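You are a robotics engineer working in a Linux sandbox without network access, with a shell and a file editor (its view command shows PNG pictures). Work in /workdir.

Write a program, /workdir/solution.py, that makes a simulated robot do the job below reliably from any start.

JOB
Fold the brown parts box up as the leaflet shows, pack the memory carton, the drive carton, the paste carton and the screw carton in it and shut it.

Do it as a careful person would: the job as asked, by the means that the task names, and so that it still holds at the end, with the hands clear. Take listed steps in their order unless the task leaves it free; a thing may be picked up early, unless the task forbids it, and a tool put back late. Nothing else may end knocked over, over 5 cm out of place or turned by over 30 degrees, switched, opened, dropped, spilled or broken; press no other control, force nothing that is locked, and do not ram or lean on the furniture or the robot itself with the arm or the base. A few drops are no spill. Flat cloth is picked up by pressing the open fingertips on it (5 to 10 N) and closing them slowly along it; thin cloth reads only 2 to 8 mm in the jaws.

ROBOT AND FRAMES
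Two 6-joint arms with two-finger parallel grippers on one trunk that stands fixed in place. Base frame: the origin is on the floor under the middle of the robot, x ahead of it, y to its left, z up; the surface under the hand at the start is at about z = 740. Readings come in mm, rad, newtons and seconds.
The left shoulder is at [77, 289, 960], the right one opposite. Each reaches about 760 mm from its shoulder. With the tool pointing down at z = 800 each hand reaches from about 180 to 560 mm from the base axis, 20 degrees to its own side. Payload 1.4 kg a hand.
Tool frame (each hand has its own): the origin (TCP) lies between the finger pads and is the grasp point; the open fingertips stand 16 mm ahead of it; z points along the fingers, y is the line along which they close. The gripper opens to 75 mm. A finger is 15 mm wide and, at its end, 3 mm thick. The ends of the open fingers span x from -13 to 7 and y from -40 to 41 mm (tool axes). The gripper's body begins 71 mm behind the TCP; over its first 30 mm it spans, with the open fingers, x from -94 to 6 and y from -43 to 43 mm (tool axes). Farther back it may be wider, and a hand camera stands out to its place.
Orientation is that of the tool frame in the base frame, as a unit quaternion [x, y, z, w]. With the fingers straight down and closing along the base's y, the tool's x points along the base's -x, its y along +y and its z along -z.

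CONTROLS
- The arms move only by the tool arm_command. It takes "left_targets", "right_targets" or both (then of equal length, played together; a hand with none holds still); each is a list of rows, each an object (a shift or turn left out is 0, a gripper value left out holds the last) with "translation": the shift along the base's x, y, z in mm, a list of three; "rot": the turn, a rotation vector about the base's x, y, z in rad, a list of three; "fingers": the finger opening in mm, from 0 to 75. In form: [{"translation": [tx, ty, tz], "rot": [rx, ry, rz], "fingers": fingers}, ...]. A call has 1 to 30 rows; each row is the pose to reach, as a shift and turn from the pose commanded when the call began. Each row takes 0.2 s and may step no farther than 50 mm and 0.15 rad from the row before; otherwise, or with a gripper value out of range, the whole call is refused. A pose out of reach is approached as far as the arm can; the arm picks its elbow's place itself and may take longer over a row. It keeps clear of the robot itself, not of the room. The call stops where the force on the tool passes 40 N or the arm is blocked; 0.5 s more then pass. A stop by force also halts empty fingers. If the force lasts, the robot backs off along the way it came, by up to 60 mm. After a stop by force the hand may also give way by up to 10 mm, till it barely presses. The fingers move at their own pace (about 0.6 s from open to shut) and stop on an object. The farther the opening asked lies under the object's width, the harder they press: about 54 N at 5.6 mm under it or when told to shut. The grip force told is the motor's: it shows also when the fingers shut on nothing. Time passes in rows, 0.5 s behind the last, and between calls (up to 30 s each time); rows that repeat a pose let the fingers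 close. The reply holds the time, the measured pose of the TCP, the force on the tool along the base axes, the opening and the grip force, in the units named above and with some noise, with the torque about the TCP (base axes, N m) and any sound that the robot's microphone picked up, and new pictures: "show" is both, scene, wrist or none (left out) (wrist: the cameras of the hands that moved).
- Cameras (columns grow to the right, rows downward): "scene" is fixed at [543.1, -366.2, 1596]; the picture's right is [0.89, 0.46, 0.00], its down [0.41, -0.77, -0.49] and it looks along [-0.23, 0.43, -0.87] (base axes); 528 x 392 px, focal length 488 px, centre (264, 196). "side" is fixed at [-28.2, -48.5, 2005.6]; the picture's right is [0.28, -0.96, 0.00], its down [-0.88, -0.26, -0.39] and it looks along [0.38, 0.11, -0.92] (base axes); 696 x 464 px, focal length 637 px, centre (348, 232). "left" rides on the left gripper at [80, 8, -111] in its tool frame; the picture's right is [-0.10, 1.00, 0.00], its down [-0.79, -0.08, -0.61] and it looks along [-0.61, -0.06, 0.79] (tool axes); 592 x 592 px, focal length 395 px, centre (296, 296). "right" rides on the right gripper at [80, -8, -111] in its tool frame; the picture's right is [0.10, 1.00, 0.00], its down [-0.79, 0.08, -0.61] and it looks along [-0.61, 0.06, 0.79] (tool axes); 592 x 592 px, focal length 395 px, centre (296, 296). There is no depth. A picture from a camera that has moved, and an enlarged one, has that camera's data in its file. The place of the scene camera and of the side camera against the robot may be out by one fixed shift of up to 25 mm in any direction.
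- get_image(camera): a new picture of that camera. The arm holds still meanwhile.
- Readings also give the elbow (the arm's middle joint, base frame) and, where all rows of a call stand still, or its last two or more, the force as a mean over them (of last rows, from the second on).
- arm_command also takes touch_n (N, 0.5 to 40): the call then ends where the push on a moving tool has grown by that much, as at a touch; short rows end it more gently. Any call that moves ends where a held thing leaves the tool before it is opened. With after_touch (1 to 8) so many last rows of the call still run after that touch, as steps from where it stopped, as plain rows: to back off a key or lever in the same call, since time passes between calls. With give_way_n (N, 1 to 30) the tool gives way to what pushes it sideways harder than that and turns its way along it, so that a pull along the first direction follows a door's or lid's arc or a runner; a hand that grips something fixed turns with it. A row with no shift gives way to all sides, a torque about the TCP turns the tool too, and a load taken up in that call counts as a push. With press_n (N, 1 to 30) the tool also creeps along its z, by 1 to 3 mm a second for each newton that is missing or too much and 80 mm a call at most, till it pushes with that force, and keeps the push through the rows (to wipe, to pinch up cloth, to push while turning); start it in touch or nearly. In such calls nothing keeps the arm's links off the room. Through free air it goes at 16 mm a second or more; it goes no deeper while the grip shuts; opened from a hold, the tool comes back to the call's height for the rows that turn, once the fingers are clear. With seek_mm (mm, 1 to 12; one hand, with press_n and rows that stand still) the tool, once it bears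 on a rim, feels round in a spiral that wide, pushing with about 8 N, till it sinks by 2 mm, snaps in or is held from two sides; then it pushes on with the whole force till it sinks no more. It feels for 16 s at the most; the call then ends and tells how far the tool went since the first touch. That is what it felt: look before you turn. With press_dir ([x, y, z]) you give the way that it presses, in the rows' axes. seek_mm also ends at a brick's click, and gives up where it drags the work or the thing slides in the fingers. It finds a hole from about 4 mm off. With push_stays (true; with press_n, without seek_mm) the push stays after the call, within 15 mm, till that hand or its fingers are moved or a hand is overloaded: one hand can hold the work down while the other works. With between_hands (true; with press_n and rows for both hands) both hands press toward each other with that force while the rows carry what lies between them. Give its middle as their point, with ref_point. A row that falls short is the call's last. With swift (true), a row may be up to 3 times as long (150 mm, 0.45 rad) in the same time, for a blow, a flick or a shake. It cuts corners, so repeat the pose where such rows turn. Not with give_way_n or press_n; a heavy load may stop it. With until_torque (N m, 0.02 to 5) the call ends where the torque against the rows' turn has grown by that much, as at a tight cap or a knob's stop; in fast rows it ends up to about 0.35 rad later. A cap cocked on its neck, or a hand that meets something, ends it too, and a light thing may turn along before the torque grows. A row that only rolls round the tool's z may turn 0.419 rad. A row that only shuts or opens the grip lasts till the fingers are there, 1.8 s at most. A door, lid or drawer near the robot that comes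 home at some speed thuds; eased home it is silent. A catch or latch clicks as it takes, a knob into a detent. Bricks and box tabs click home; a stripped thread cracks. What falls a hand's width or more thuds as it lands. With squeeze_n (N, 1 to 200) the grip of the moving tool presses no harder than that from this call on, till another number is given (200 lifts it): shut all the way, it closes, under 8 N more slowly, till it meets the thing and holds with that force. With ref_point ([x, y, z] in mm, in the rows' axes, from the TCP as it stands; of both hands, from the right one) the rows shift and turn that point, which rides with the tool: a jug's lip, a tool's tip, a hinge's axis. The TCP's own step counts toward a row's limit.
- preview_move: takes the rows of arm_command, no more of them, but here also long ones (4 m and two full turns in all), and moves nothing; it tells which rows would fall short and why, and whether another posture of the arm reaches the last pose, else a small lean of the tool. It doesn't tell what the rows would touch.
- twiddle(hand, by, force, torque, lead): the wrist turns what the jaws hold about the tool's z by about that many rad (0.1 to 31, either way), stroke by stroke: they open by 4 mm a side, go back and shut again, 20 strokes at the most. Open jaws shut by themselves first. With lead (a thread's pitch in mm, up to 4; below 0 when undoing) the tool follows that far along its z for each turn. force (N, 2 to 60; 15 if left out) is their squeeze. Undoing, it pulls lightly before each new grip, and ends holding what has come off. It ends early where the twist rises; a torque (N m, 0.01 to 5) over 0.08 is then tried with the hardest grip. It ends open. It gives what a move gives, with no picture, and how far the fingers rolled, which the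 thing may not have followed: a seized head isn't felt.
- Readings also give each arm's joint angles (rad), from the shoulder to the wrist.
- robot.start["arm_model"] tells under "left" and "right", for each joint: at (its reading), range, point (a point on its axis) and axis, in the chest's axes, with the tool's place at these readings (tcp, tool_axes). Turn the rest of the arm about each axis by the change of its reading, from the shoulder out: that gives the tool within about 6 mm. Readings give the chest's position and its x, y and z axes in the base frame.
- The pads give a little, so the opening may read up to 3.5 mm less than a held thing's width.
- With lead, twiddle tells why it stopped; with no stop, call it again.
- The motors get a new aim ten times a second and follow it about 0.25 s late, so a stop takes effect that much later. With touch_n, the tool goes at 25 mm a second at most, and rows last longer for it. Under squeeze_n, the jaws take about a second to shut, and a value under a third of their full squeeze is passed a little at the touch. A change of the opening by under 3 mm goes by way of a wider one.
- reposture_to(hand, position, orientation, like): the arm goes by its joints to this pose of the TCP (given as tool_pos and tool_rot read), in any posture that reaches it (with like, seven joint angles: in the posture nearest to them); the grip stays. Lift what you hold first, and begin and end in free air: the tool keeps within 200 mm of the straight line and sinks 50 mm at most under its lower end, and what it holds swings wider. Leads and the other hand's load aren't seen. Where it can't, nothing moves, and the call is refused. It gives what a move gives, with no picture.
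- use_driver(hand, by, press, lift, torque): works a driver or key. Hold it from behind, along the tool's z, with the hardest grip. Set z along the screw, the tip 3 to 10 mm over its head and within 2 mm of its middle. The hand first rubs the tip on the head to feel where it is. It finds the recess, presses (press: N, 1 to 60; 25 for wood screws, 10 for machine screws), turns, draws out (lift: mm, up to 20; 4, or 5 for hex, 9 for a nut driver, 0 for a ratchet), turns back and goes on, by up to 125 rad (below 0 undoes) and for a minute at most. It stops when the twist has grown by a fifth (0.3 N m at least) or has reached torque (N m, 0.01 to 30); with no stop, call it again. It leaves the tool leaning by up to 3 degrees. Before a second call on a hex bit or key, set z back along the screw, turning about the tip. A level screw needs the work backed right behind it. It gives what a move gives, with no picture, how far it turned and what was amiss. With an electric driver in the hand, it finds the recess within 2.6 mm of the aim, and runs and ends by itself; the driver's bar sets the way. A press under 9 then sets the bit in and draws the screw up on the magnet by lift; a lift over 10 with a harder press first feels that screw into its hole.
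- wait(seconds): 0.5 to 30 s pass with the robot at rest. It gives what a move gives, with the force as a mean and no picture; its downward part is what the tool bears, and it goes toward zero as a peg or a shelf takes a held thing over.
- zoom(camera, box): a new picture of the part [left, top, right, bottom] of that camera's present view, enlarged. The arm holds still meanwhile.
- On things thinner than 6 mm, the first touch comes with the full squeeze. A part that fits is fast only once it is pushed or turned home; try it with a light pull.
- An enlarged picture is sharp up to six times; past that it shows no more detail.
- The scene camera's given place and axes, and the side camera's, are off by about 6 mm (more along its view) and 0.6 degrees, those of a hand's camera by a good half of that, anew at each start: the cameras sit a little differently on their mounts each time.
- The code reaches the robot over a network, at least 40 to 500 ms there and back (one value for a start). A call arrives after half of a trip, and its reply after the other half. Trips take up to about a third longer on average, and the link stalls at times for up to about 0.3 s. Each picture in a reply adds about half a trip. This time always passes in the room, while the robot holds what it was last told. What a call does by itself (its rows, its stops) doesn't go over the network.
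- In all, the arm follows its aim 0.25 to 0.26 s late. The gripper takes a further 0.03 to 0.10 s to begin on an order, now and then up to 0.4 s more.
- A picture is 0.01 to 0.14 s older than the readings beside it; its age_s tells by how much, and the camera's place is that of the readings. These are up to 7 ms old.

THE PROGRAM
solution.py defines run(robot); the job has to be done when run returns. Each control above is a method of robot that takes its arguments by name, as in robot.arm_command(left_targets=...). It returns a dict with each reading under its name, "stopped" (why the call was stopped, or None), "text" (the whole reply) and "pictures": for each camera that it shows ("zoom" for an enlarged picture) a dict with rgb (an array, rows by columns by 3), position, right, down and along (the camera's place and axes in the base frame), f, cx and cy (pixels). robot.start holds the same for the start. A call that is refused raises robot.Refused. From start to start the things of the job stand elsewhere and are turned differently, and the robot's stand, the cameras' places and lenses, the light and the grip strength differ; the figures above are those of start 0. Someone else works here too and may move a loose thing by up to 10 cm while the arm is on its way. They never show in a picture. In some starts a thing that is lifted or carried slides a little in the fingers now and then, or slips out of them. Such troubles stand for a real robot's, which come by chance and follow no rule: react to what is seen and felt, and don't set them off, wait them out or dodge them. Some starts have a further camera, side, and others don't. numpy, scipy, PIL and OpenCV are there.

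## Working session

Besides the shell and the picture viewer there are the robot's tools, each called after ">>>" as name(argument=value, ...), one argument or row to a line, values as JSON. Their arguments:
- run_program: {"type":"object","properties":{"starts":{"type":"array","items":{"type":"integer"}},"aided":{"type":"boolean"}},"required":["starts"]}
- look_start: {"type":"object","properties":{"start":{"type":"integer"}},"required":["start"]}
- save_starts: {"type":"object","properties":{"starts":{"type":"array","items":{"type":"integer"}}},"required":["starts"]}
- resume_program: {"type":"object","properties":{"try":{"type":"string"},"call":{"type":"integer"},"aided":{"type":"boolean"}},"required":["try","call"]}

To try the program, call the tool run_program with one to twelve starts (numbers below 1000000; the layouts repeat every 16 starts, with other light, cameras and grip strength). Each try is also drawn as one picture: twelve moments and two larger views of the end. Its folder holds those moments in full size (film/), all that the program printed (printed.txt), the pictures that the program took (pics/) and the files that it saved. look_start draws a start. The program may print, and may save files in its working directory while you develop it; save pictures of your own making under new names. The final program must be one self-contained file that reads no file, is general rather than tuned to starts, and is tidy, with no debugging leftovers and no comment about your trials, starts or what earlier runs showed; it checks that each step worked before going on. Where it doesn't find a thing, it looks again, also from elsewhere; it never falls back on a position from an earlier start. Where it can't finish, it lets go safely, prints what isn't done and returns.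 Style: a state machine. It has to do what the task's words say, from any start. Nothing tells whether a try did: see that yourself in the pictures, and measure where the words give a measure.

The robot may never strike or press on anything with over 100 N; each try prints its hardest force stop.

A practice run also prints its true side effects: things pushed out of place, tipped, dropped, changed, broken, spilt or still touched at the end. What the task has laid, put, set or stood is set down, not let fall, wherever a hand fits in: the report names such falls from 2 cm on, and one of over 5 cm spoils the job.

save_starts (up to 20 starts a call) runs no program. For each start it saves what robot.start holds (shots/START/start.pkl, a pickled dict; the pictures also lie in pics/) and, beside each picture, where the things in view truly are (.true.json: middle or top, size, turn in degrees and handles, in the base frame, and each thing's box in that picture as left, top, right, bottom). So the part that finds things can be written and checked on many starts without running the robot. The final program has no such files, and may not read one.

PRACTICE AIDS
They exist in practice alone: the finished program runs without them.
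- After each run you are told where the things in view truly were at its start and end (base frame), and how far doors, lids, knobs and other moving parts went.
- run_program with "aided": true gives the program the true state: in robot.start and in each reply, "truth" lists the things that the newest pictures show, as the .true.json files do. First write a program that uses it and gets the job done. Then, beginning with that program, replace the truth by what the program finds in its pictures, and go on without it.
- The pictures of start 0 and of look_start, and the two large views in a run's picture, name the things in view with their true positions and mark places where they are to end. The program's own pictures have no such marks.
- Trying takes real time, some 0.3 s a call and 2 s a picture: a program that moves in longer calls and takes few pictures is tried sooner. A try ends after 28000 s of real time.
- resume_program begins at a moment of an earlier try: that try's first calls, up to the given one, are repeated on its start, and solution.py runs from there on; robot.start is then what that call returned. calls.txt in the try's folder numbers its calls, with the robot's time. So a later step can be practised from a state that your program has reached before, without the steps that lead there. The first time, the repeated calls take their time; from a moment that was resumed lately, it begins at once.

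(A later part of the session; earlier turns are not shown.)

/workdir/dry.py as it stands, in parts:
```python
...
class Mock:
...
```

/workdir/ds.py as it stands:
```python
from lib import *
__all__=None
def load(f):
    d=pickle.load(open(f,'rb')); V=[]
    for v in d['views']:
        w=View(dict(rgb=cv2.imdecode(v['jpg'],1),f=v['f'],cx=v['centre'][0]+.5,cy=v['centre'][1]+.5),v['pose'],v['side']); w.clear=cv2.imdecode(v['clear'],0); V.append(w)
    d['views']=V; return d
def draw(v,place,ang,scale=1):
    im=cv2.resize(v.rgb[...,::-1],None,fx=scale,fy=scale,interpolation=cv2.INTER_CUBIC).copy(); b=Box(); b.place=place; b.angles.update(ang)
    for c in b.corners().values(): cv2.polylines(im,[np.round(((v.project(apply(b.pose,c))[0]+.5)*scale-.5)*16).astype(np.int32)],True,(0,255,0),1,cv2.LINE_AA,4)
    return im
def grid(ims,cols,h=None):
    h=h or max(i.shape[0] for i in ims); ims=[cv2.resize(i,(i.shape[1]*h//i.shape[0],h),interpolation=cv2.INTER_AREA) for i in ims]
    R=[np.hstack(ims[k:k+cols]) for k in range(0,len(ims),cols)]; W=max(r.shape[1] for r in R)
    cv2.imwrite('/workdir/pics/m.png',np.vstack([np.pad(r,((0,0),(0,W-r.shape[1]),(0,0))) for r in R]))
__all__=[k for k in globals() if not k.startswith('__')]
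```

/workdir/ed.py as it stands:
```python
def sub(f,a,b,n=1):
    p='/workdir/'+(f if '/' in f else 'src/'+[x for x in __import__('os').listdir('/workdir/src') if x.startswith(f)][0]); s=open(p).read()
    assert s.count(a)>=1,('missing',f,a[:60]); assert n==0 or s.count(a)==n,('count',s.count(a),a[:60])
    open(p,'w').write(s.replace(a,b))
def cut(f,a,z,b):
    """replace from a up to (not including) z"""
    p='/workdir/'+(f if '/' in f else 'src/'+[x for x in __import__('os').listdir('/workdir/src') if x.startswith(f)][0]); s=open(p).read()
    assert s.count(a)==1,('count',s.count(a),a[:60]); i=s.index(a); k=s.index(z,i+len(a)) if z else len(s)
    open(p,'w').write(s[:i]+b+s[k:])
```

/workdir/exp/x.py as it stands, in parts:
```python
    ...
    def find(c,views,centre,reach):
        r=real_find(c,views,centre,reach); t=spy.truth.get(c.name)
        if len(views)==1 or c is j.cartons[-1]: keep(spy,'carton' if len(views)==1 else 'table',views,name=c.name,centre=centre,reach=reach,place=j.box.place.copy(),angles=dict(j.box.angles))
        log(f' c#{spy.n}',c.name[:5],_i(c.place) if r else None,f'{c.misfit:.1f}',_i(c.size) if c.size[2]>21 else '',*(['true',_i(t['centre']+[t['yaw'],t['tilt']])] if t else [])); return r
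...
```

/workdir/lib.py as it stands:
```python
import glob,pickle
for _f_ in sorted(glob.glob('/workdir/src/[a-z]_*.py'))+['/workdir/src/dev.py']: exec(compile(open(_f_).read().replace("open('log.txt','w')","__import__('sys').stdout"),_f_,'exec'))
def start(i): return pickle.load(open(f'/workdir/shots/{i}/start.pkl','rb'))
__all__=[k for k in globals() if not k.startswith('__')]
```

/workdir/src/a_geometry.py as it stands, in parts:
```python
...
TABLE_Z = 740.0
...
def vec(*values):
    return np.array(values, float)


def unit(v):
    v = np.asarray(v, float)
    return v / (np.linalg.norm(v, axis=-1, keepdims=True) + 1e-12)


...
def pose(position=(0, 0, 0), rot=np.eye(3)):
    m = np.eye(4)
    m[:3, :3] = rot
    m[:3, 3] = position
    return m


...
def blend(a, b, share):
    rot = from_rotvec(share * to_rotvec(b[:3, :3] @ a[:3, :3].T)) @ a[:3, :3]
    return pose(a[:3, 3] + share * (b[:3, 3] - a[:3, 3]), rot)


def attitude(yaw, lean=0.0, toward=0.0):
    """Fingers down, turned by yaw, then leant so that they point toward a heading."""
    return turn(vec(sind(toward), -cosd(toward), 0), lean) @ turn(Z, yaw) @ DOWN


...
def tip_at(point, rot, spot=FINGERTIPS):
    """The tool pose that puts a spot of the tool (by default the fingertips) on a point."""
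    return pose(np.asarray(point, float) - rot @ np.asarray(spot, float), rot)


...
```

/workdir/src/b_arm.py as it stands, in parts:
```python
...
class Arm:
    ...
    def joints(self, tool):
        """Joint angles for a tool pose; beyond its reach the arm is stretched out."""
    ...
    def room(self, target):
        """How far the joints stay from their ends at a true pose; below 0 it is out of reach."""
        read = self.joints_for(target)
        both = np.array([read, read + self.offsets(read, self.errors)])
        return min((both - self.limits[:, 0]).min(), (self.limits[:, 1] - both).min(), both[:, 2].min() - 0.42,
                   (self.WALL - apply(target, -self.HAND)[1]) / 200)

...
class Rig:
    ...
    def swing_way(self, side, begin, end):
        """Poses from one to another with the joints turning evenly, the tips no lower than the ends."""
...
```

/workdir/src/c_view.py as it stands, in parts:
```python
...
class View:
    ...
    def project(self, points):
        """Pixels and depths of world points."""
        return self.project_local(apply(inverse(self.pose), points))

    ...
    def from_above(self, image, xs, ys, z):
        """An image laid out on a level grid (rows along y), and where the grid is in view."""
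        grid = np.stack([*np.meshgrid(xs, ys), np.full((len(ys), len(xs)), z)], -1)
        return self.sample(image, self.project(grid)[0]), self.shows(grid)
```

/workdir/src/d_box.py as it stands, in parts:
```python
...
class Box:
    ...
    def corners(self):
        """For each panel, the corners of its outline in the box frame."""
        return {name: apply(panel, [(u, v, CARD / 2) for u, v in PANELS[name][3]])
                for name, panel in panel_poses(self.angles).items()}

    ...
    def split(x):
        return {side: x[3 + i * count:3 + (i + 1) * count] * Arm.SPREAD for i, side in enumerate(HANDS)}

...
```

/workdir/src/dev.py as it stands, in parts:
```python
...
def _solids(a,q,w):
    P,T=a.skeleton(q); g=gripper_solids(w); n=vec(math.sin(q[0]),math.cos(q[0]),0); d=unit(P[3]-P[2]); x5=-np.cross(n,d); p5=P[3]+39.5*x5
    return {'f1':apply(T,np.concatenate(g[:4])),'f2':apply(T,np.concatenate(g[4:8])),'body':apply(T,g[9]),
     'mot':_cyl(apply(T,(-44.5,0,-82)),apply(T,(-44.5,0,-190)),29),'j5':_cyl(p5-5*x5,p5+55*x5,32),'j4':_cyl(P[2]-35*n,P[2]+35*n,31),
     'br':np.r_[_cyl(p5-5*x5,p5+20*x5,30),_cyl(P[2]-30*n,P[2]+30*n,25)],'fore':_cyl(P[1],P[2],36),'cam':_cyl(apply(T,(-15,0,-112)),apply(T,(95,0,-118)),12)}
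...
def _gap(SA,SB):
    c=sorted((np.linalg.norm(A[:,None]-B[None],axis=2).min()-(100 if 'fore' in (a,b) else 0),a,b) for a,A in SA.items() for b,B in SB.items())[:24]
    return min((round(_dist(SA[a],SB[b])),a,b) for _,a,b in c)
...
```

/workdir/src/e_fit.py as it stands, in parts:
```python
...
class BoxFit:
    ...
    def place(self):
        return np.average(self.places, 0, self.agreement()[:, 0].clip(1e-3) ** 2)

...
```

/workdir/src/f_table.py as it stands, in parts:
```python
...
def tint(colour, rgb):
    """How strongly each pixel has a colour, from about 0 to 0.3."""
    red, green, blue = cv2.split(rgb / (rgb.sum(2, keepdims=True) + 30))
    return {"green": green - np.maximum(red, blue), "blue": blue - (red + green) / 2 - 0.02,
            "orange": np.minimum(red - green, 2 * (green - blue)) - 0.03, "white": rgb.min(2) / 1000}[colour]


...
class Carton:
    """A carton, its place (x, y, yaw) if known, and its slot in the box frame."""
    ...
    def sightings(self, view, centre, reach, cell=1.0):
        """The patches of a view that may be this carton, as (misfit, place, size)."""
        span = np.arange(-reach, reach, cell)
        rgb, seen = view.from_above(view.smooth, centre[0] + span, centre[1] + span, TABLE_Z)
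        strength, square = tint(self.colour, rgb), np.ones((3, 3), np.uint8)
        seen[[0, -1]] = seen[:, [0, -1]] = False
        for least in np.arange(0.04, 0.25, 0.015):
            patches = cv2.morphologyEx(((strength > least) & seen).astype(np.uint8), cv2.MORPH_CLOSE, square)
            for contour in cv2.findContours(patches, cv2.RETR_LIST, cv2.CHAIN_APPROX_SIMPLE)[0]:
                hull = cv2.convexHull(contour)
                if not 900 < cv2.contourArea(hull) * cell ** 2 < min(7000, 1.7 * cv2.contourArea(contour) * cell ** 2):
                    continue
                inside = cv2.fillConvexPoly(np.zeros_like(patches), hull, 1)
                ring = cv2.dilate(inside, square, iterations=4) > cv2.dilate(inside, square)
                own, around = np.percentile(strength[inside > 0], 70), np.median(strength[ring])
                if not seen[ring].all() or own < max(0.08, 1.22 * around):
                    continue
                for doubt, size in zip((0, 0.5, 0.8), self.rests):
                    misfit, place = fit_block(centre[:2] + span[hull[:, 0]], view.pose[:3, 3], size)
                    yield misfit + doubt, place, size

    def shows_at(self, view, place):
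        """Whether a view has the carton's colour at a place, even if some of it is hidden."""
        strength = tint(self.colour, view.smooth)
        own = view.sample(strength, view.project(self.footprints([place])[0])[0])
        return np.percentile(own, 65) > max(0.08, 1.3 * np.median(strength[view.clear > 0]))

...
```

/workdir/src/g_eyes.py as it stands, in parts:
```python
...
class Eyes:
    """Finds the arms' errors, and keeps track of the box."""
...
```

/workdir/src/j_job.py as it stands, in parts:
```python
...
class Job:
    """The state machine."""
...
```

```bash
cd /workdir && for f in runs/07[0-3]*/log.txt; do grep -h -A3 " drag " $f | grep "^ c" | awk -v r=${f:5:11} '/drag/{printf "\n%s %s %s %s %s %s |",r,$1,$3,$5,$6,$7; n=0; next} n++<2{printf " %s",$NF}'; done; echo; cat dryp.py; python3 -c "
import pickle
L=pickle.load(open('layouts.pkl','rb')); print(type(L)); print(L[6] if not isinstance(L,dict) else list(L.items())[6])"; grep -A14 "c#524" runs/073_start54/log.txt | cut -c1-130;  grep -A12 "c#641 drag" runs/073_start54/log.txt | cut -c1-130
```

```text
072_start38 c#44 memor (511,-120,96) y34 l25 | (578,-2,749,-85,0)
073_start51 c#549 drive (395,-230,92) y53 l12 | (401,81,752,89,0)
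073_start54 c#45 memor (511,-110,96) y35 l25 | (578,-2,749,-85,0)
073_start54 c#524 paste (583,-170,170) y27 l41 | (681,-44,750,170,0)
073_start54 c#547 paste (583,-170,170) y27 l41 | (677,-43,750,170,0)
073_start54 c#570 paste (583,-170,168) y28 l41 | (670,-45,750,169,0)
073_start54 c#593 paste (583,-170,170) y27 l35 | (658,-53,750,169,0)
073_start54 c#641 screw (559,-170,10) y17 l41 | (702,-162,750,10,0)
"""dry run of clearing and packing on all layouts with a synthetic table"""
from dry import *
from lib import _i,_f
L=pickle.load(open('layouts.pkl','rb')); EDGE={5:300,7:300,15:300,3:350,6:350,11:350}
TRAY={5:-230,7:-180,8:-230,9:-180,10:-180,11:-280}
def one(i,seed=0):
    rng=np.random.default_rng(seed*100+i)
    m=Mock(); m.worst={}; m.start=start(4); j=Job(m); m.rig=j.rig; T=L[i]; b=T['brown parts box']; j.box.place=vec(*b['centre'][:2],b['yaw']); tb=j.table; tb.edge=e=EDGE.get(i,250)
    for h,a in j.rig.arms.items(): a.errors=ERR[i][h] if i in ERR else list(ERR.values())[(i+seed)%len(ERR)][h]
    x,y=np.meshgrid(tb.XS,tb.YS); ty=T['yellow tray']['centre'][1] if 'yellow tray' in T else TRAY[i]
    tb.bare[:]=(x<e+500)&~((abs(x-e-110)<58)&(y<ty+58))&~((abs(x-e-217)<32)&(abs(y-ty+3)<32))&~((x>max(e+305,j.box.place[0]+150))&(y>j.box.place[1]-175))&~((x>e+345)&(y<ty+20))&(y>-340); tb.chart([],[])
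    for c in j.cartons: c.place=vec(*T[c.name]['centre'][:2],T[c.name]['yaw'])+(rng.normal(size=3)*(4,4,60 if seed>1 else 1) if seed else 0)
    j.eyes.find_blank=lambda:0; j.eyes.calibrate=lambda n:0; j.rig.hand_view=lambda s:None; j.survey(); o=[]; t0=time.time()
    def find(c,v,centre,r): c.place=np.array(centre); return True
    Carton.find=find; P=j.packer
    for k in ('transfer','drag'):
        def f(c,g,goal,k=k):
            t=P.resting(goal)@g.pose; gp=P.obstacles(c)
            o.append(f"{k[0]}.{c.name[:3]}{_i(goal) if goal[1]<0 else ''}y{heading(-t[:3,0]):.0f}l{np.degrees(np.arccos(-t[2,2])):.0f}"+(f"[{P.leeway(c.pose@g.pose,g.across+18,gp):.0f},{P.leeway(t,g.across+9,gp):.0f}]" if k[0]=='t' else '')); m.held=g.across; getattr(Packer,k)(P,c,g,goal)
        setattr(P,k,f)
    try:
        j.eyes.retire('right'); j.eyes.retire('left')
        for n in range(9):
            if P.blocking(): P.clear(); j.eyes.retire('right')
        o.append('|'); j.box.bench[1]=50; j.box.place=j.box.bench+(0,-3,0); j.box.angles.update({k:90 for k in j.box.angles}|{'wall top':80,'inner wall':99,'back wall':46,'lid':17,'lid flap':58})
        for c in j.cartons:
            for n in range(9):
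                if not c.packed: P.pack(c); j.eyes.retire('right')
            assert c.packed,'stuck'
    except Exception as x: o.append(f'!!! {x} {[q.lineno for q in traceback.extract_tb(x.__traceback__) if "src" in q.filename]}')
    return i,int(j.box.bench[0]),f'{time.time()-t0:.0f}s',*o
if __name__=='__main__':
    for s in eval(sys.argv[1]):
        for i in range(16):
            r=one(i,s)
            if s==0 or '!!!' in r[-1] or len(r)>13: print(s,*r,flush=True)
<class 'dict'>
(6, {'brown parts box': {'name': 'brown parts box', 'centre': [504.0, 215.0, 741.0], 'size': [173.0, 143.0, 3.0], 'yaw': -1.0, 'tilt': 0, 'foot_top_z': [740.0, 743.0], 'box': [277, 185, 444, 350]}, 'memory carton': {'name': 'memory carton', 'centre': [578.0, -2.0, 749.0], 'size': [76.0, 38.0, 18.0], 'yaw': -85.0, 'tilt': 0, 'foot_top_z': [740.0, 758.0]}, 'drive carton': {'name': 'drive carton', 'centre': [429.0, -104.0, 749.0], 'size': [60.0, 36.0, 18.0], 'yaw': 42.0, 'tilt': 0, 'foot_top_z': [740.0, 758.0], 'box': [0, 224, 51, 287]}, 'paste carton': {'name': 'paste carton', 'centre': [681.0, -44.0, 750.0], 'size': [72.0, 26.0, 20.0], 'yaw': 170.0, 'tilt': 0, 'foot_top_z': [740.0, 760.0]}, 'screw carton': {'name': 'screw carton', 'centre': [702.0, -162.0, 750.0], 'size': [46.0, 34.0, 20.0], 'yaw': 10.0, 'tilt': 0, 'foot_top_z': [740.0, 760.0]}, 'thumb screw': {'name': 'thumb screw', 'centre': [433.0, -340.0, 789.0], 'size': [17.0, 17.0, 26.0], 'yaw': -90.0, 'tilt': 0, 'foot_top_z': [776.0, 802.0]}, 'red shroud': {'name': 'red shroud', 'centre': [475.0, -420.0, 787.0], 'size': [184.0, 108.0, 27.0], 'yaw': -90.0, 'tilt': 0, 'foot_top_z': [774.0, 801.0]}, 'black fan': {'name': 'black fan', 'centre': [475.0, -384.0, 775.0], 'size': [50.0, 50.0, 14.0], 'yaw': -90.0, 'tilt': 0, 'foot_top_z': [768.0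, 782.0]}, 'graphics card': {'name': 'graphics card', 'centre': [471.0, -417.0, 766.0], 'size': [185.0, 112.0, 40.0], 'yaw': -90.0, 'tilt': 0, 'foot_top_z': [746.0, 786.0]}, 'yellow tray': {'name': 'yellow tray', 'centre': [455.0, -230.0, 752.0], 'size': [100.0, 100.0, 25.0], 'yaw': -90.0, 'tilt': 0, 'foot_top_z': [740.0, 765.0]}})
 c#524 drag paste to (583,-170,170) y27 l41
 #525 940s r tip(204.5,-114.4,113.5) lag(-0,0,1) F(-10,-5,-1) g0.0/26 dz0.0
 #526 T RS=89 RF=90 RB=91 FW=90 WT=82 IW=97 LID=16 FL=58 LW=97 (440,52,741,-2,0)
 c#526 paste (676,-50,170) 0.8  true (681,-44,750,170,0)
 #527 941s r tip(244.7,-94.6,83.1) lag(1,-0,-1) F(-11,-4,0) g0.0/26 dz-0.0
 #528 942s r tip(245.9,-93.9,40.4) lag(2,0,1) F(-9,-4,1) g0.0/26 dz0.0
 #529 944s r tip(244.7,-94.3,20.9) lag(0,-0,-0) F(10,3,1) g0.0/26 dz0.0
 #530 949s r tip(136.3,-226.4,3.3) lag(-1,0,-3) F(4,2,-2) g0.0/25 dz0.0
 #531 951s r tip(137.3,-225.8,55.6) lag(1,1,-3) F(-0,-0,-3) g0.0/26 dz0.0
 #532 953s r tip(66.4,-243.4,218.2) lag(1,1,0) F(-5,-2,-3) g0.0/26 dz0.0
 #533 T RF=90 LB=91 WT=82 LID=16 FL=58 LW=97 (440,52,741,-2,0)
 c#533 paste None 1.8  true (677,-43,750,170,0)
While trying to pack the paste carton: the paste carton isn't where it was put
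 #534 956s r tip(-115.2,-170.0,241.3) lag(0,-1,-1) F(2,1,1) g0.0/26 dz0.0
#537 956s pack the paste carton -> [438.7  55.   -1.9] LS=90 RS=90 LF=90 RF=90 LB=90 RB=92 FW=90 WT=81 IW=98 BW=45 LID=17 FL=58 LW
 c#641 drag screw to (559,-170,10) y17 l41
 #642 1108s r tip(233.8,-218.6,114.0) lag(1,0,1) F(-4,0,-1) g0.0/36 dz0.0
 #643 T RS=89 RF=90 LB=91 LID=16 FL=58 LW=97 RW=97 (440,52,741,-2,0)
 c#643 screw (695,-166,9) 0.9  true (702,-162,750,10,0)
 #644 1110s r tip(268.3,-209.2,84.2) lag(1,1,0) F(-7,-3,-1) g0.0/36 dz0.0
 #645 1111s r tip(266.8,-208.8,40.4) lag(-0,1,2) F(-10,-3,2) g0.0/37 dz0.0
 #646 1112s r tip(267.1,-208.3,22.3) lag(0,2,1) F(4,1,1) g0.0/36 dz0.0
 #647 1117s r tip(129.6,-218.4,19.8) lag(18,5,13) F(6,1,4) g0.0/36 dz0.0
 #648 1119s r tip(129.5,-218.2,72.1) lag(0,0,-3) F(0,-0,-3) g0.0/36 dz-0.0
 #649 1122s r tip(49.7,-242.6,220.3) lag(1,1,-1) F(2,0,-1) g0.0/36 dz0.0
 #650 T RF=90 LB=91 WT=82 LID=16 FL=58 LW=97 (440,52,741,-2,0)
 c#650 screw (567,-168,9) 0.7  true (570,-167,750,11,0)
 #651 1124s r tip(-115.9,-168.4,240.9) lag(-0,0,-2) F(3,0,2) g0.0/36 dz0.0
```

```bash
cd /workdir && export OMP_NUM_THREADS=1; cat > tcar.py <<'E'
from ds import *
import sys,re
J={'memory carton':("green", (76, 38, 18)),"drive carton":("blue", (60, 36, 18)),"paste carton":("orange", (72, 26, 20)),"screw carton":("white", (46, 34, 20))}
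for r in sorted(glob.glob('runs/'+sys.argv[1])):
    o=[]
    for f in sorted(glob.glob(r+'/d_*_carton.pkl')):
        d=load(f); c=Carton(d['name'],*J[d['name']],None); t=d['truth'].get(d['name']); v=d['views'][0]
        if not t or t['centre'][2]>751: continue
        ok=c.find([v],d['centre'],d['reach']); ray=vec(*t['centre'])-v.pose[:3,3]; h=unit(ray[:2]); tilt=np.degrees(np.arctan2(np.linalg.norm(ray[:2]),-ray[2]))
        e=(c.place[:2]-t['centre'][:2]) if ok else None
        if d['reach']<100 or not ok: o.append(f"{f[-14:-11]}{d['name'][0]} t{tilt:.0f} "+(f"{e@h:.0f},{np.cross(h,e):.0f}" if ok else 'NONE'))
    if o: print(r[5:],' | '.join(o))
E
python3 -W ignore tcar.py '07[23]*'
```

```text
072_start37 046p t28 1,2
072_start38 046m t41 -7,-5
073_start51 425m t36 -3,-2 | 455d t49 -8,-0 | 471s t29 -3,-1 | 486s t28 -3,-1 | 501s t29 -4,1 | 516s t28 -3,-2 | 536s t28 -3,-2 | 574d t32 NONE | 590d t27 -1,-2
073_start54 047m t38 -2,-2 | 481m t36 -2,3 | 511d t39 -5,2 | 526p t52 -7,-2 | 533p t46 NONE | 549p t52 -7,0 | 556p t45 NONE | 572p t51 -6,0 | 579p t44 NONE | 595p t50 -6,1 | 602p t41 NONE | 618p t46 -5,-0 | 643s t51 -8,-1 | 656s t28 1,-1 | 671s t37 -7,-2 | 686s t37 10,-15
073_start55 046m t28 1,-2 | 066m t19 -1,-0 | 081p t51 -3,0 | 096d t26 1,1
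073_start57 047p t25 5,5 | 062d t25 7,1 | 077m t26 7,-3
073_start58 047d t27 -2,-0 | 062m t28 1,-0 | 077p t44 -3,-2 | 092s t27 NONE | 109s t28 NONE | 126s t26 NONE | 143s t28 NONE | 160s t28 1,-1
```

```bash
cd /workdir && export OMP_NUM_THREADS=1; cat > vc.py <<'E'
from ds import *
import sys
J={'memory carton':("green", (76, 38, 18)),"drive carton":("blue", (60, 36, 18)),"paste carton":("orange", (72, 26, 20)),"screw carton":("white", (46, 34, 20))}
ims=[]
for a in sys.argv[1].split(','):
    r,n=a.split('/'); d=load(glob.glob(f'runs/{r[:3]}_start{r[4:]}*/d_{int(n):04d}_carton.pkl')[0]); c=Carton(d['name'],*J[d['name']],None); t=d['truth'][d['name']]; v=d['views'][0]
    c.find([v],d['centre'],d['reach']); im=cv2.resize(v.rgb[...,::-1],None,fx=2,fy=2)
    for p,col in((c.place,(0,255,0)),(vec(*t['centre'][:2],t['yaw']),(0,0,255))):
        if p is None: continue
        c.place=p; P=((v.project(c.corners())[0]+.5)*2).astype(int)
        for i in range(8):
            for k in range(i):
                if i^k in(1,2,4): cv2.line(im,tuple(P[i].tolist()),tuple(P[k].tolist()),col,1,cv2.LINE_AA)
    m=P.mean(0).astype(int).clip(250,930); ims.append(im[m[1]-250:m[1]+250,m[0]-250:m[0]+250])
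grid(ims,3,500)
E
python3 vc.py 073_51/455,073_54/526,073_54/643,073_54/671,073_58/92,073_57/62
```

```text
(no output)
```

View /workdir/pics/m.png

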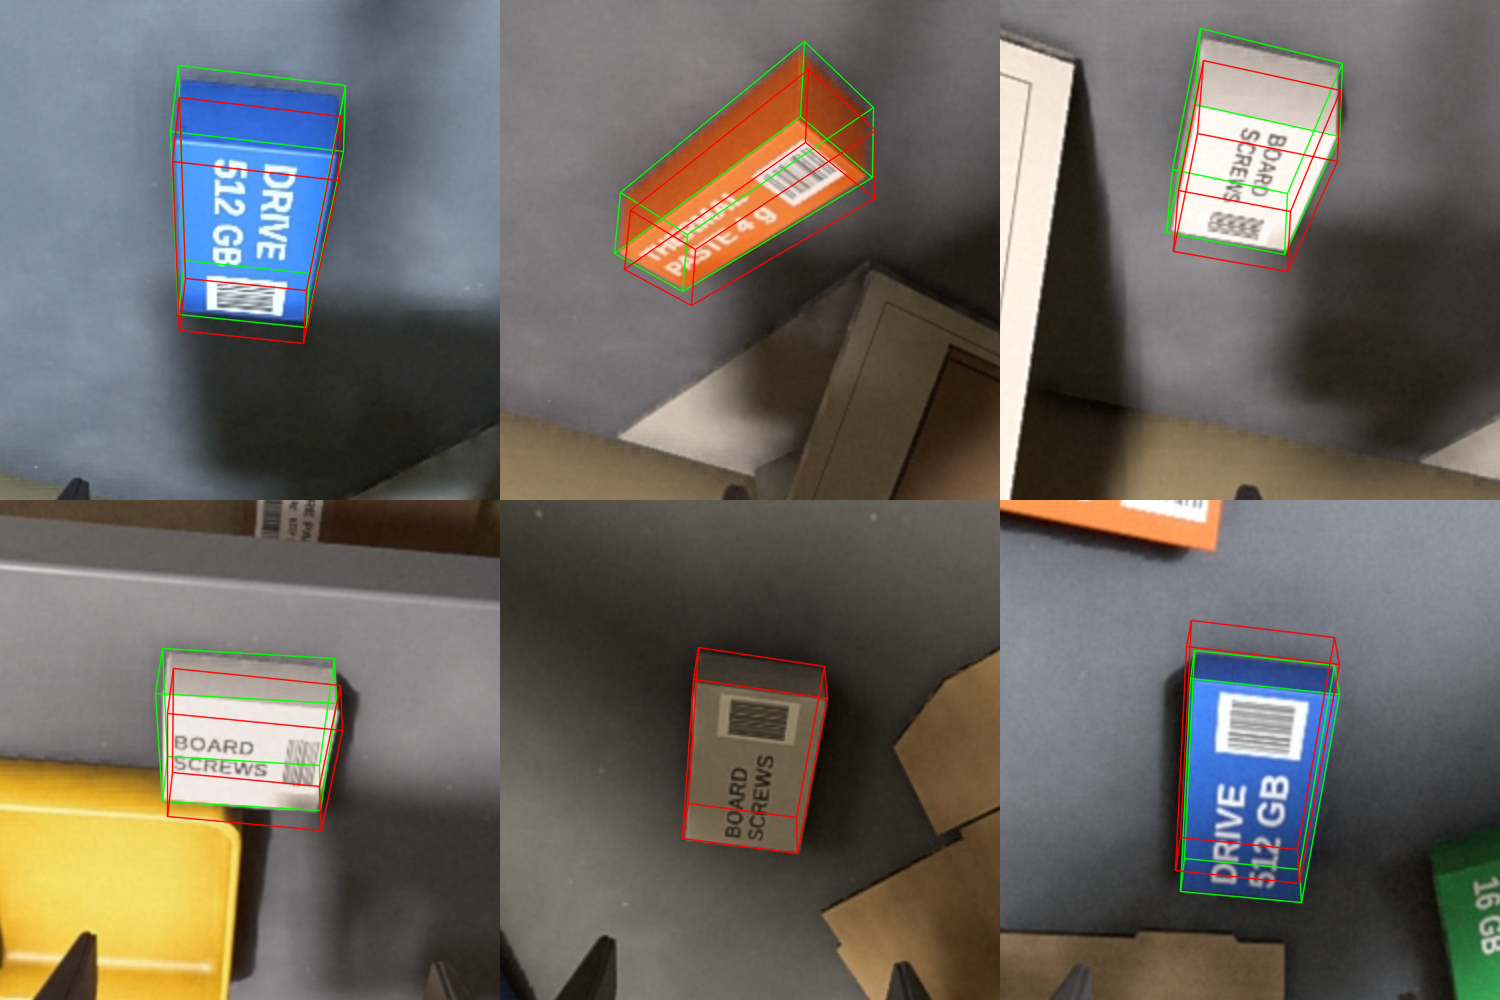

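```bash
cd /workdir && export OMP_NUM_THREADS=1; cat dry.py | head -40; cat > tsta.py <<'E'
from dry import *
from lib import _gap,_solids
L=pickle.load(open('layouts.pkl','rb'))
m=Mock(); m.start=start(4); j=Job(m); A=j.rig.arms
SL=_solids(A['left'],A['left'].joints(Eyes.LOOKOUTS['left']),0)
for i in range(17):
    b=L[i]['brown parts box'] if i<16 else dict(centre=(395,150),yaw=0); j.box.place=vec(*b['centre'][:2],b['yaw']); o=[]; last=Eyes.LOOKOUTS['right']
    for point,angles in Eyes.STATIONS['right']:
        st=j.box.pose@tip_at(point,attitude(*angles)); st[1,3]-=max(0,j.box.place[1]-160)
        for share in np.arange(0,.7,.1):
            n=blend(st,Eyes.LOOKOUTS['right'],share)
            if A['right'].room(n)>.03: break
        o.append(min(_gap(SL,_solids(A['right'],A['right'].joints(p),75))[0] for p in j.rig.swing_way('right',last,n))); last=n
    print(i,j.box.place,o)
E
python3 tsta.py; python3 vc.py 073_54/627,073_54/520,073_51/465
```

```text
"""dry run of the folding moves on a kinematic mock: reach errors and small arm gaps"""
from lib import *
import sys,traceback,os
GAPS=int(os.environ.get('GAPS',0)); ERR=pickle.load(open('errors.pkl','rb'))
class Mock:
    Refused=Exception; rig=None; n=0; tag=''; worst={}
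    def reply(s,**kw):
        r={'clock':0,'stopped':None,'text':'clock'}; s.n+=1
        P={h:[(pose(a.commanded[:3,3]+t['translation'],from_rotvec(t['rot'])@a.commanded[:3,:3]),t['fingers']) for t in kw.get(h+'_targets',[])] or [(a.commanded,a.opening)] for h,a in s.rig.arms.items()}
        n=max(map(len,P.values())); W=s.worst.setdefault(s.tag,[(999,),9,999,0])
        for k in (list(range(0,n,2))+[n-1])*GAPS:
            S=[]
            for h,a in s.rig.arms.items():
                p,w=P[h][min(k,len(P[h])-1)]; S.append(_solids(a,a.joints(p),w)); W[1]=min(W[1],round(a.room(a.true_pose(a.joints(p))),3)); W[2]=min(W[2],round(min(v[:,2].min() for q,v in S[-1].items() if q[0]!='f')-740))
            W[0]=min(W[0],_gap(*S))
        W[3]+=n
        for h in HANDS:
            c,w=P[h][-1]; r.update({h+'_tool_pos':c[:3,3],h+'_tool_rot':Rotation.from_matrix(c[:3,:3]).as_quat(),h+'_force':[0,0,0],h+'_grip_width':w+(10 if kw.get('squeeze_n')==14 else s.held if kw.get('squeeze_n')==25 else 0),h+'_grip_force':0,h+'_joint angles':[0]*7})
        return r
    arm_command=zoom=wait=get_image=reply
def go(place,seed):
    m=Mock(); m.worst={}; m.start=start(4); rig=m.rig=Rig(m); box=Box(); eyes=Eyes(rig,box,None,[]); eyes.confirm_box=lambda s:0; f=Folder(rig,box,eyes); box.place=vec(*place)
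    if seed is not None:
        for h,a in rig.arms.items(): a.errors=ERR[seed][h]
    def do(tag,act,**ang):
        m.tag=tag
        try: act(); eyes.retire('right'); eyes.retire('left')
        except Trouble as e: print(place,seed,tag,str(e)[-16:],[x.lineno for x in traceback.extract_tb(e.__traceback__) if 'fold' in x.filename]); eyes.retire('right'); eyes.retire('left')
        box.angles.update({k.replace('_',' '):v for k,v in ang.items()})
    do('start',lambda:0); box.place=vec(504,292,-20); box.bench=vec(*place); do('slide',f.bring_to_bench); do('turn',f.bring_to_bench); box.place=vec(*place[:2],20); do('turn2',f.bring_to_bench); box.place=vec(*place)
    for n in ('wall top','left side','right side'): do('pry '+n,lambda:f.pry(n),**{n:10})
    for n in ('left side','right side'): do(n,lambda:f.raise_panel(n),**{n:80})
    for n in ('left back ear','right back ear','left front ear','right front ear'): do(n,lambda:f.fold_ear(n),**{n:90})
    do('FW',f.raise_front_wall,front_wall=27); do('roll',f.roll_front_wall,front_wall=90,wall_top=81,inner_wall=98)
    do('carry',lambda:f.carry((place[0],50,0)))
    for n in ('left lid wing','right lid wing','lid flap'): do('pry '+n,lambda:f.pry(n),**{n:10})
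    for n in ('left lid wing','right lid wing','lid flap'): do(n,lambda:f.raise_panel(n),**{n:58 if 'flap' in n else 96})
    do('lift',f.raise_back_wall,back_wall=28); do('BW',f.raise_back_wall); do('shut',f.shut)
    if GAPS: print(place,seed,'calls',m.n,'rows',sum(w[3] for w in m.worst.values()))
    for t,w in m.worst.items():
0 [424. 154.   2.] [96, 101, 132, 103, 27, 35]
1 [425. 198. -12.] [56, 62, 110, 72, 2, 10]
2 [378. 143.  19.] [104, 107, 127, 95, 52, 58]
3 [459. 149.  -1.] [116, 122, 151, 126, 48, 57]
4 [432. 163.   3.] [99, 103, 133, 105, 29, 38]
5 [476. 196.   5.] [120, 129, 154, 132, 57, 69]
6 [504. 215.  -1.] [129, 140, 155, 149, 61, 72]
7 [470. 292.  -2.] [113, 121, 150, 127, 39, 50]
8 [384. 212.   9.] [75, 80, 115, 80, 30, 36]
9 [435. 215.   8.] [103, 107, 138, 108, 40, 49]
10 [424. 255.  21.] [105, 109, 138, 104, 55, 68]
11 [494. 171. -18.] [96, 102, 134, 114, 39, 49]
12 [416. 199.   6.] [95, 97, 127, 96, 25, 33]
13 [370. 192.   3.] [53, 56, 102, 59, 22, 33]
14 [393. 107.  16.] [133, 136, 157, 125, 80, 90]
15 [495. 183.   3.] [128, 138, 154, 144, 65, 77]
16 [395. 150.   0.] [71, 76, 123, 81, 29, 33]
```

View /workdir/pics/m.png

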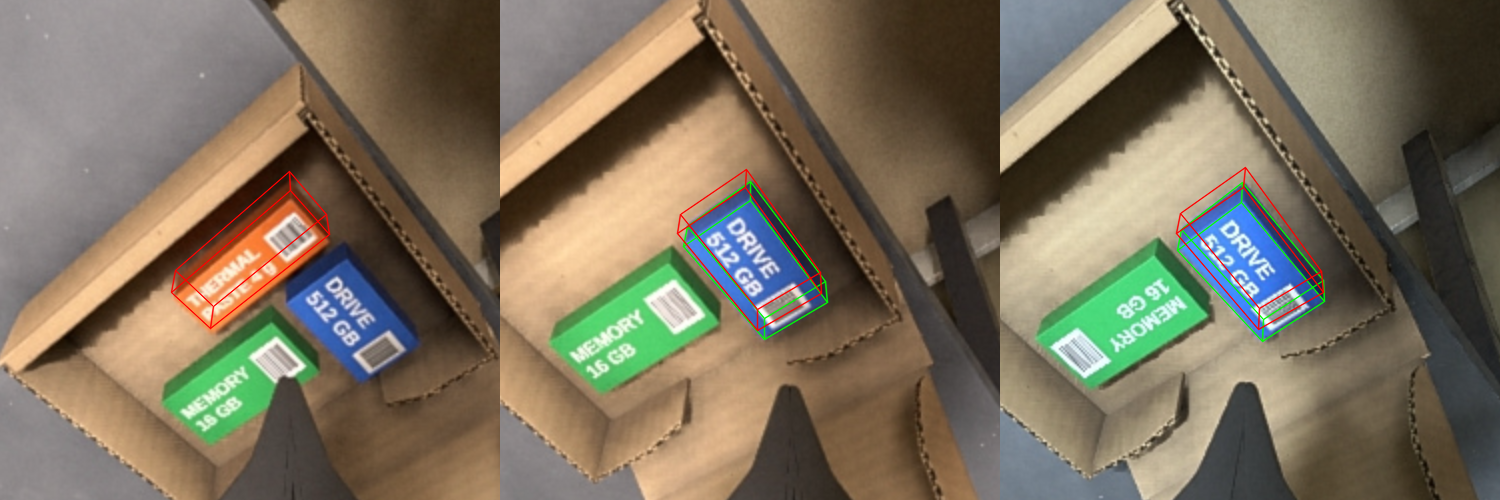

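```bash
cd /workdir && export OMP_NUM_THREADS=1; python3 - <<'E'
from ds import *
ims=[]
for f,col in(('runs/073_start54/d_0627_carton.pkl','orange'),('runs/073_start58/d_0092_carton.pkl','white'),('runs/073_start54/d_0627_carton.pkl','white')):
    d=load(f); v=d['views'][0]; c=d['centre']; span=np.arange(-130,130,1.)
    rgb,seen=v.from_above(v.smooth,c[0]+span,c[1]+span,TABLE_Z); s=tint(col,rgb)
    im=cv2.applyColorMap((s/.3*255).clip(0,255).astype(np.uint8),cv2.COLORMAP_JET); im[~seen]=0; ims.append(im)
grid(ims,3,500)
E
```

```text
(no output)
```

View /workdir/pics/m.png

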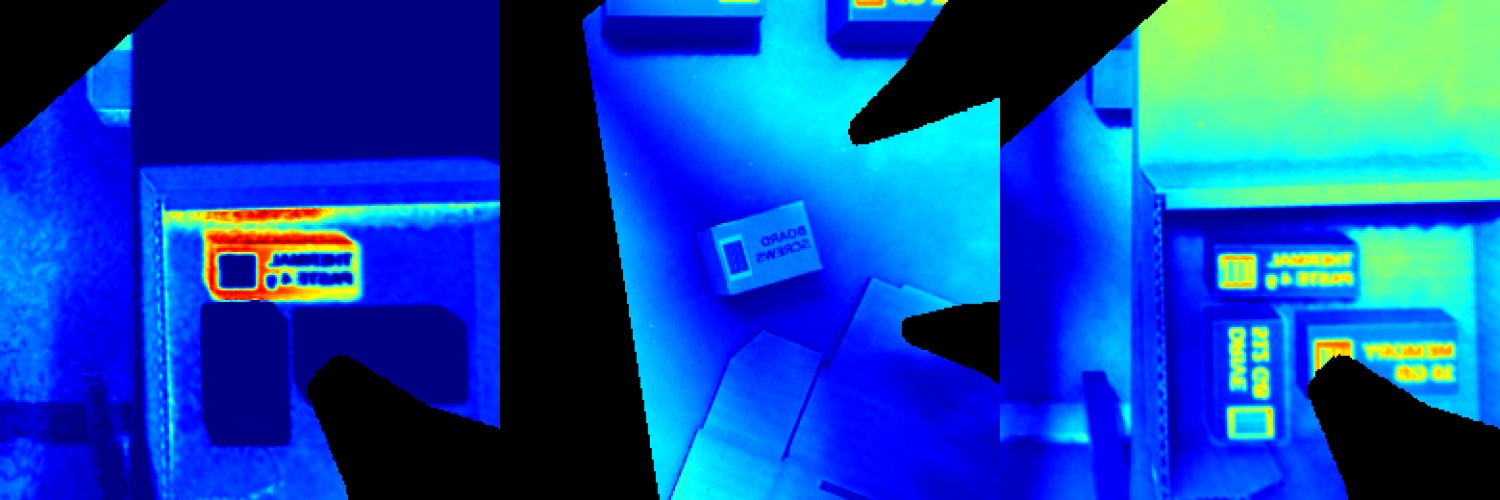

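```bash
cd /workdir && export OMP_NUM_THREADS=1; cp -r src src_073 && python3 - <<'E'
from ed import *
# carton finding
sub('f_','''    red, green, blue = cv2.split(rgb / (rgb.sum(2, keepdims=True) + 30))
''','''    # Card in deep shadow is as orange as the paste carton, only darker.
    red, green, blue = cv2.split(rgb / (rgb.sum(2, keepdims=True) + 30).clip(220 * (colour == "orange")))
''')
sub('f_','for least in np.arange(0.04, 0.25, 0.015):','for least in np.geomspace(0.03, 0.24, 20):')
sub('f_','if not seen[ring].all() or own < max(0.08, 1.22 * around):','if not seen[ring].all() or own < max(1.22 * around, 0.08 * (self.colour != "white")):')
cut('f_','    def shows_at(','    def find(','')
E
cat > tfp.py <<'E'
from ds import *
import sys,re
J={'memory carton':("green", (76, 38, 18)),"drive carton":("blue", (60, 36, 18)),"paste carton":("orange", (72, 26, 20)),"screw carton":("white", (46, 34, 20))}
def go(r):
    o=[]; n=0; W=0
    for f in sorted(glob.glob(r+'/d_*_carton.pkl')+glob.glob(r+'/d_*_table.pkl')):
        d=load(f)
        if 'memory carton' not in d['truth']: continue
        for name in J:
            c=Carton(name,*J[name],None); t=d['truth'].get(name); must=name==d['name'] or 'table' in f
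            ok=c.find(d['views'],d['centre'],d['reach']); n+=1
            if not t: continue
            e=np.linalg.norm(c.place[:2]-t['centre'][:2]) if ok else 0
            if must and ok: W=max(W,c.misfit)
            if must and not ok or e>10 or ok and c.size[2]>21: o.append(f"{f.split('_')[-2]}{f.split('_')[-1][0]}:{name[0]} "+(f"e{e:.0f} m{c.misfit:.1f} h{c.size[2]:.0f}" if ok else 'NONE'))
    return f'{r[5:]} n{n} worst {W:.1f} '+' | '.join(o)
if __name__=='__main__':
    import multiprocessing as M; cv2.setNumThreads(1)
    for s in M.Pool(2).imap(go,sorted(glob.glob('runs/'+sys.argv[1]))): print(s)
E
time python3 tfp.py '07[23]*'
```

```text
072_start33 n0 worst 0.0 
072_start35 n4 worst 0.8 
072_start37 n12 worst 0.6 0055c:s e107 m1.8 h34
072_start38 n12 worst 0.7 0040t:p e11 m0.7 h20
072_start39 n0 worst 0.0 
072_start41 n0 worst 0.0 
072_start42 n0 worst 0.0 
072_start46 n4 worst 0.6 0040t:m e14 m0.5 h18
073_start49 n0 worst 0.0 
073_start51 n96 worst 0.9 0574c:d NONE | 0588t:m NONE
073_start54 n124 worst 1.0 0520c:s e391 m1.7 h34 | 0533c:p NONE | 0556c:p NONE | 0579c:p NONE | 0602c:p NONE | 0686c:s e18 m0.4 h20
073_start55 n36 worst 0.7 
073_start57 n28 worst 0.6 
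073_start58 n68 worst 0.7 
073_start62 n4 worst 0.5 0040t:m e13 m0.5 h18
real	0m21.911s
user	0m34.628s
sys	0m2.411s
```

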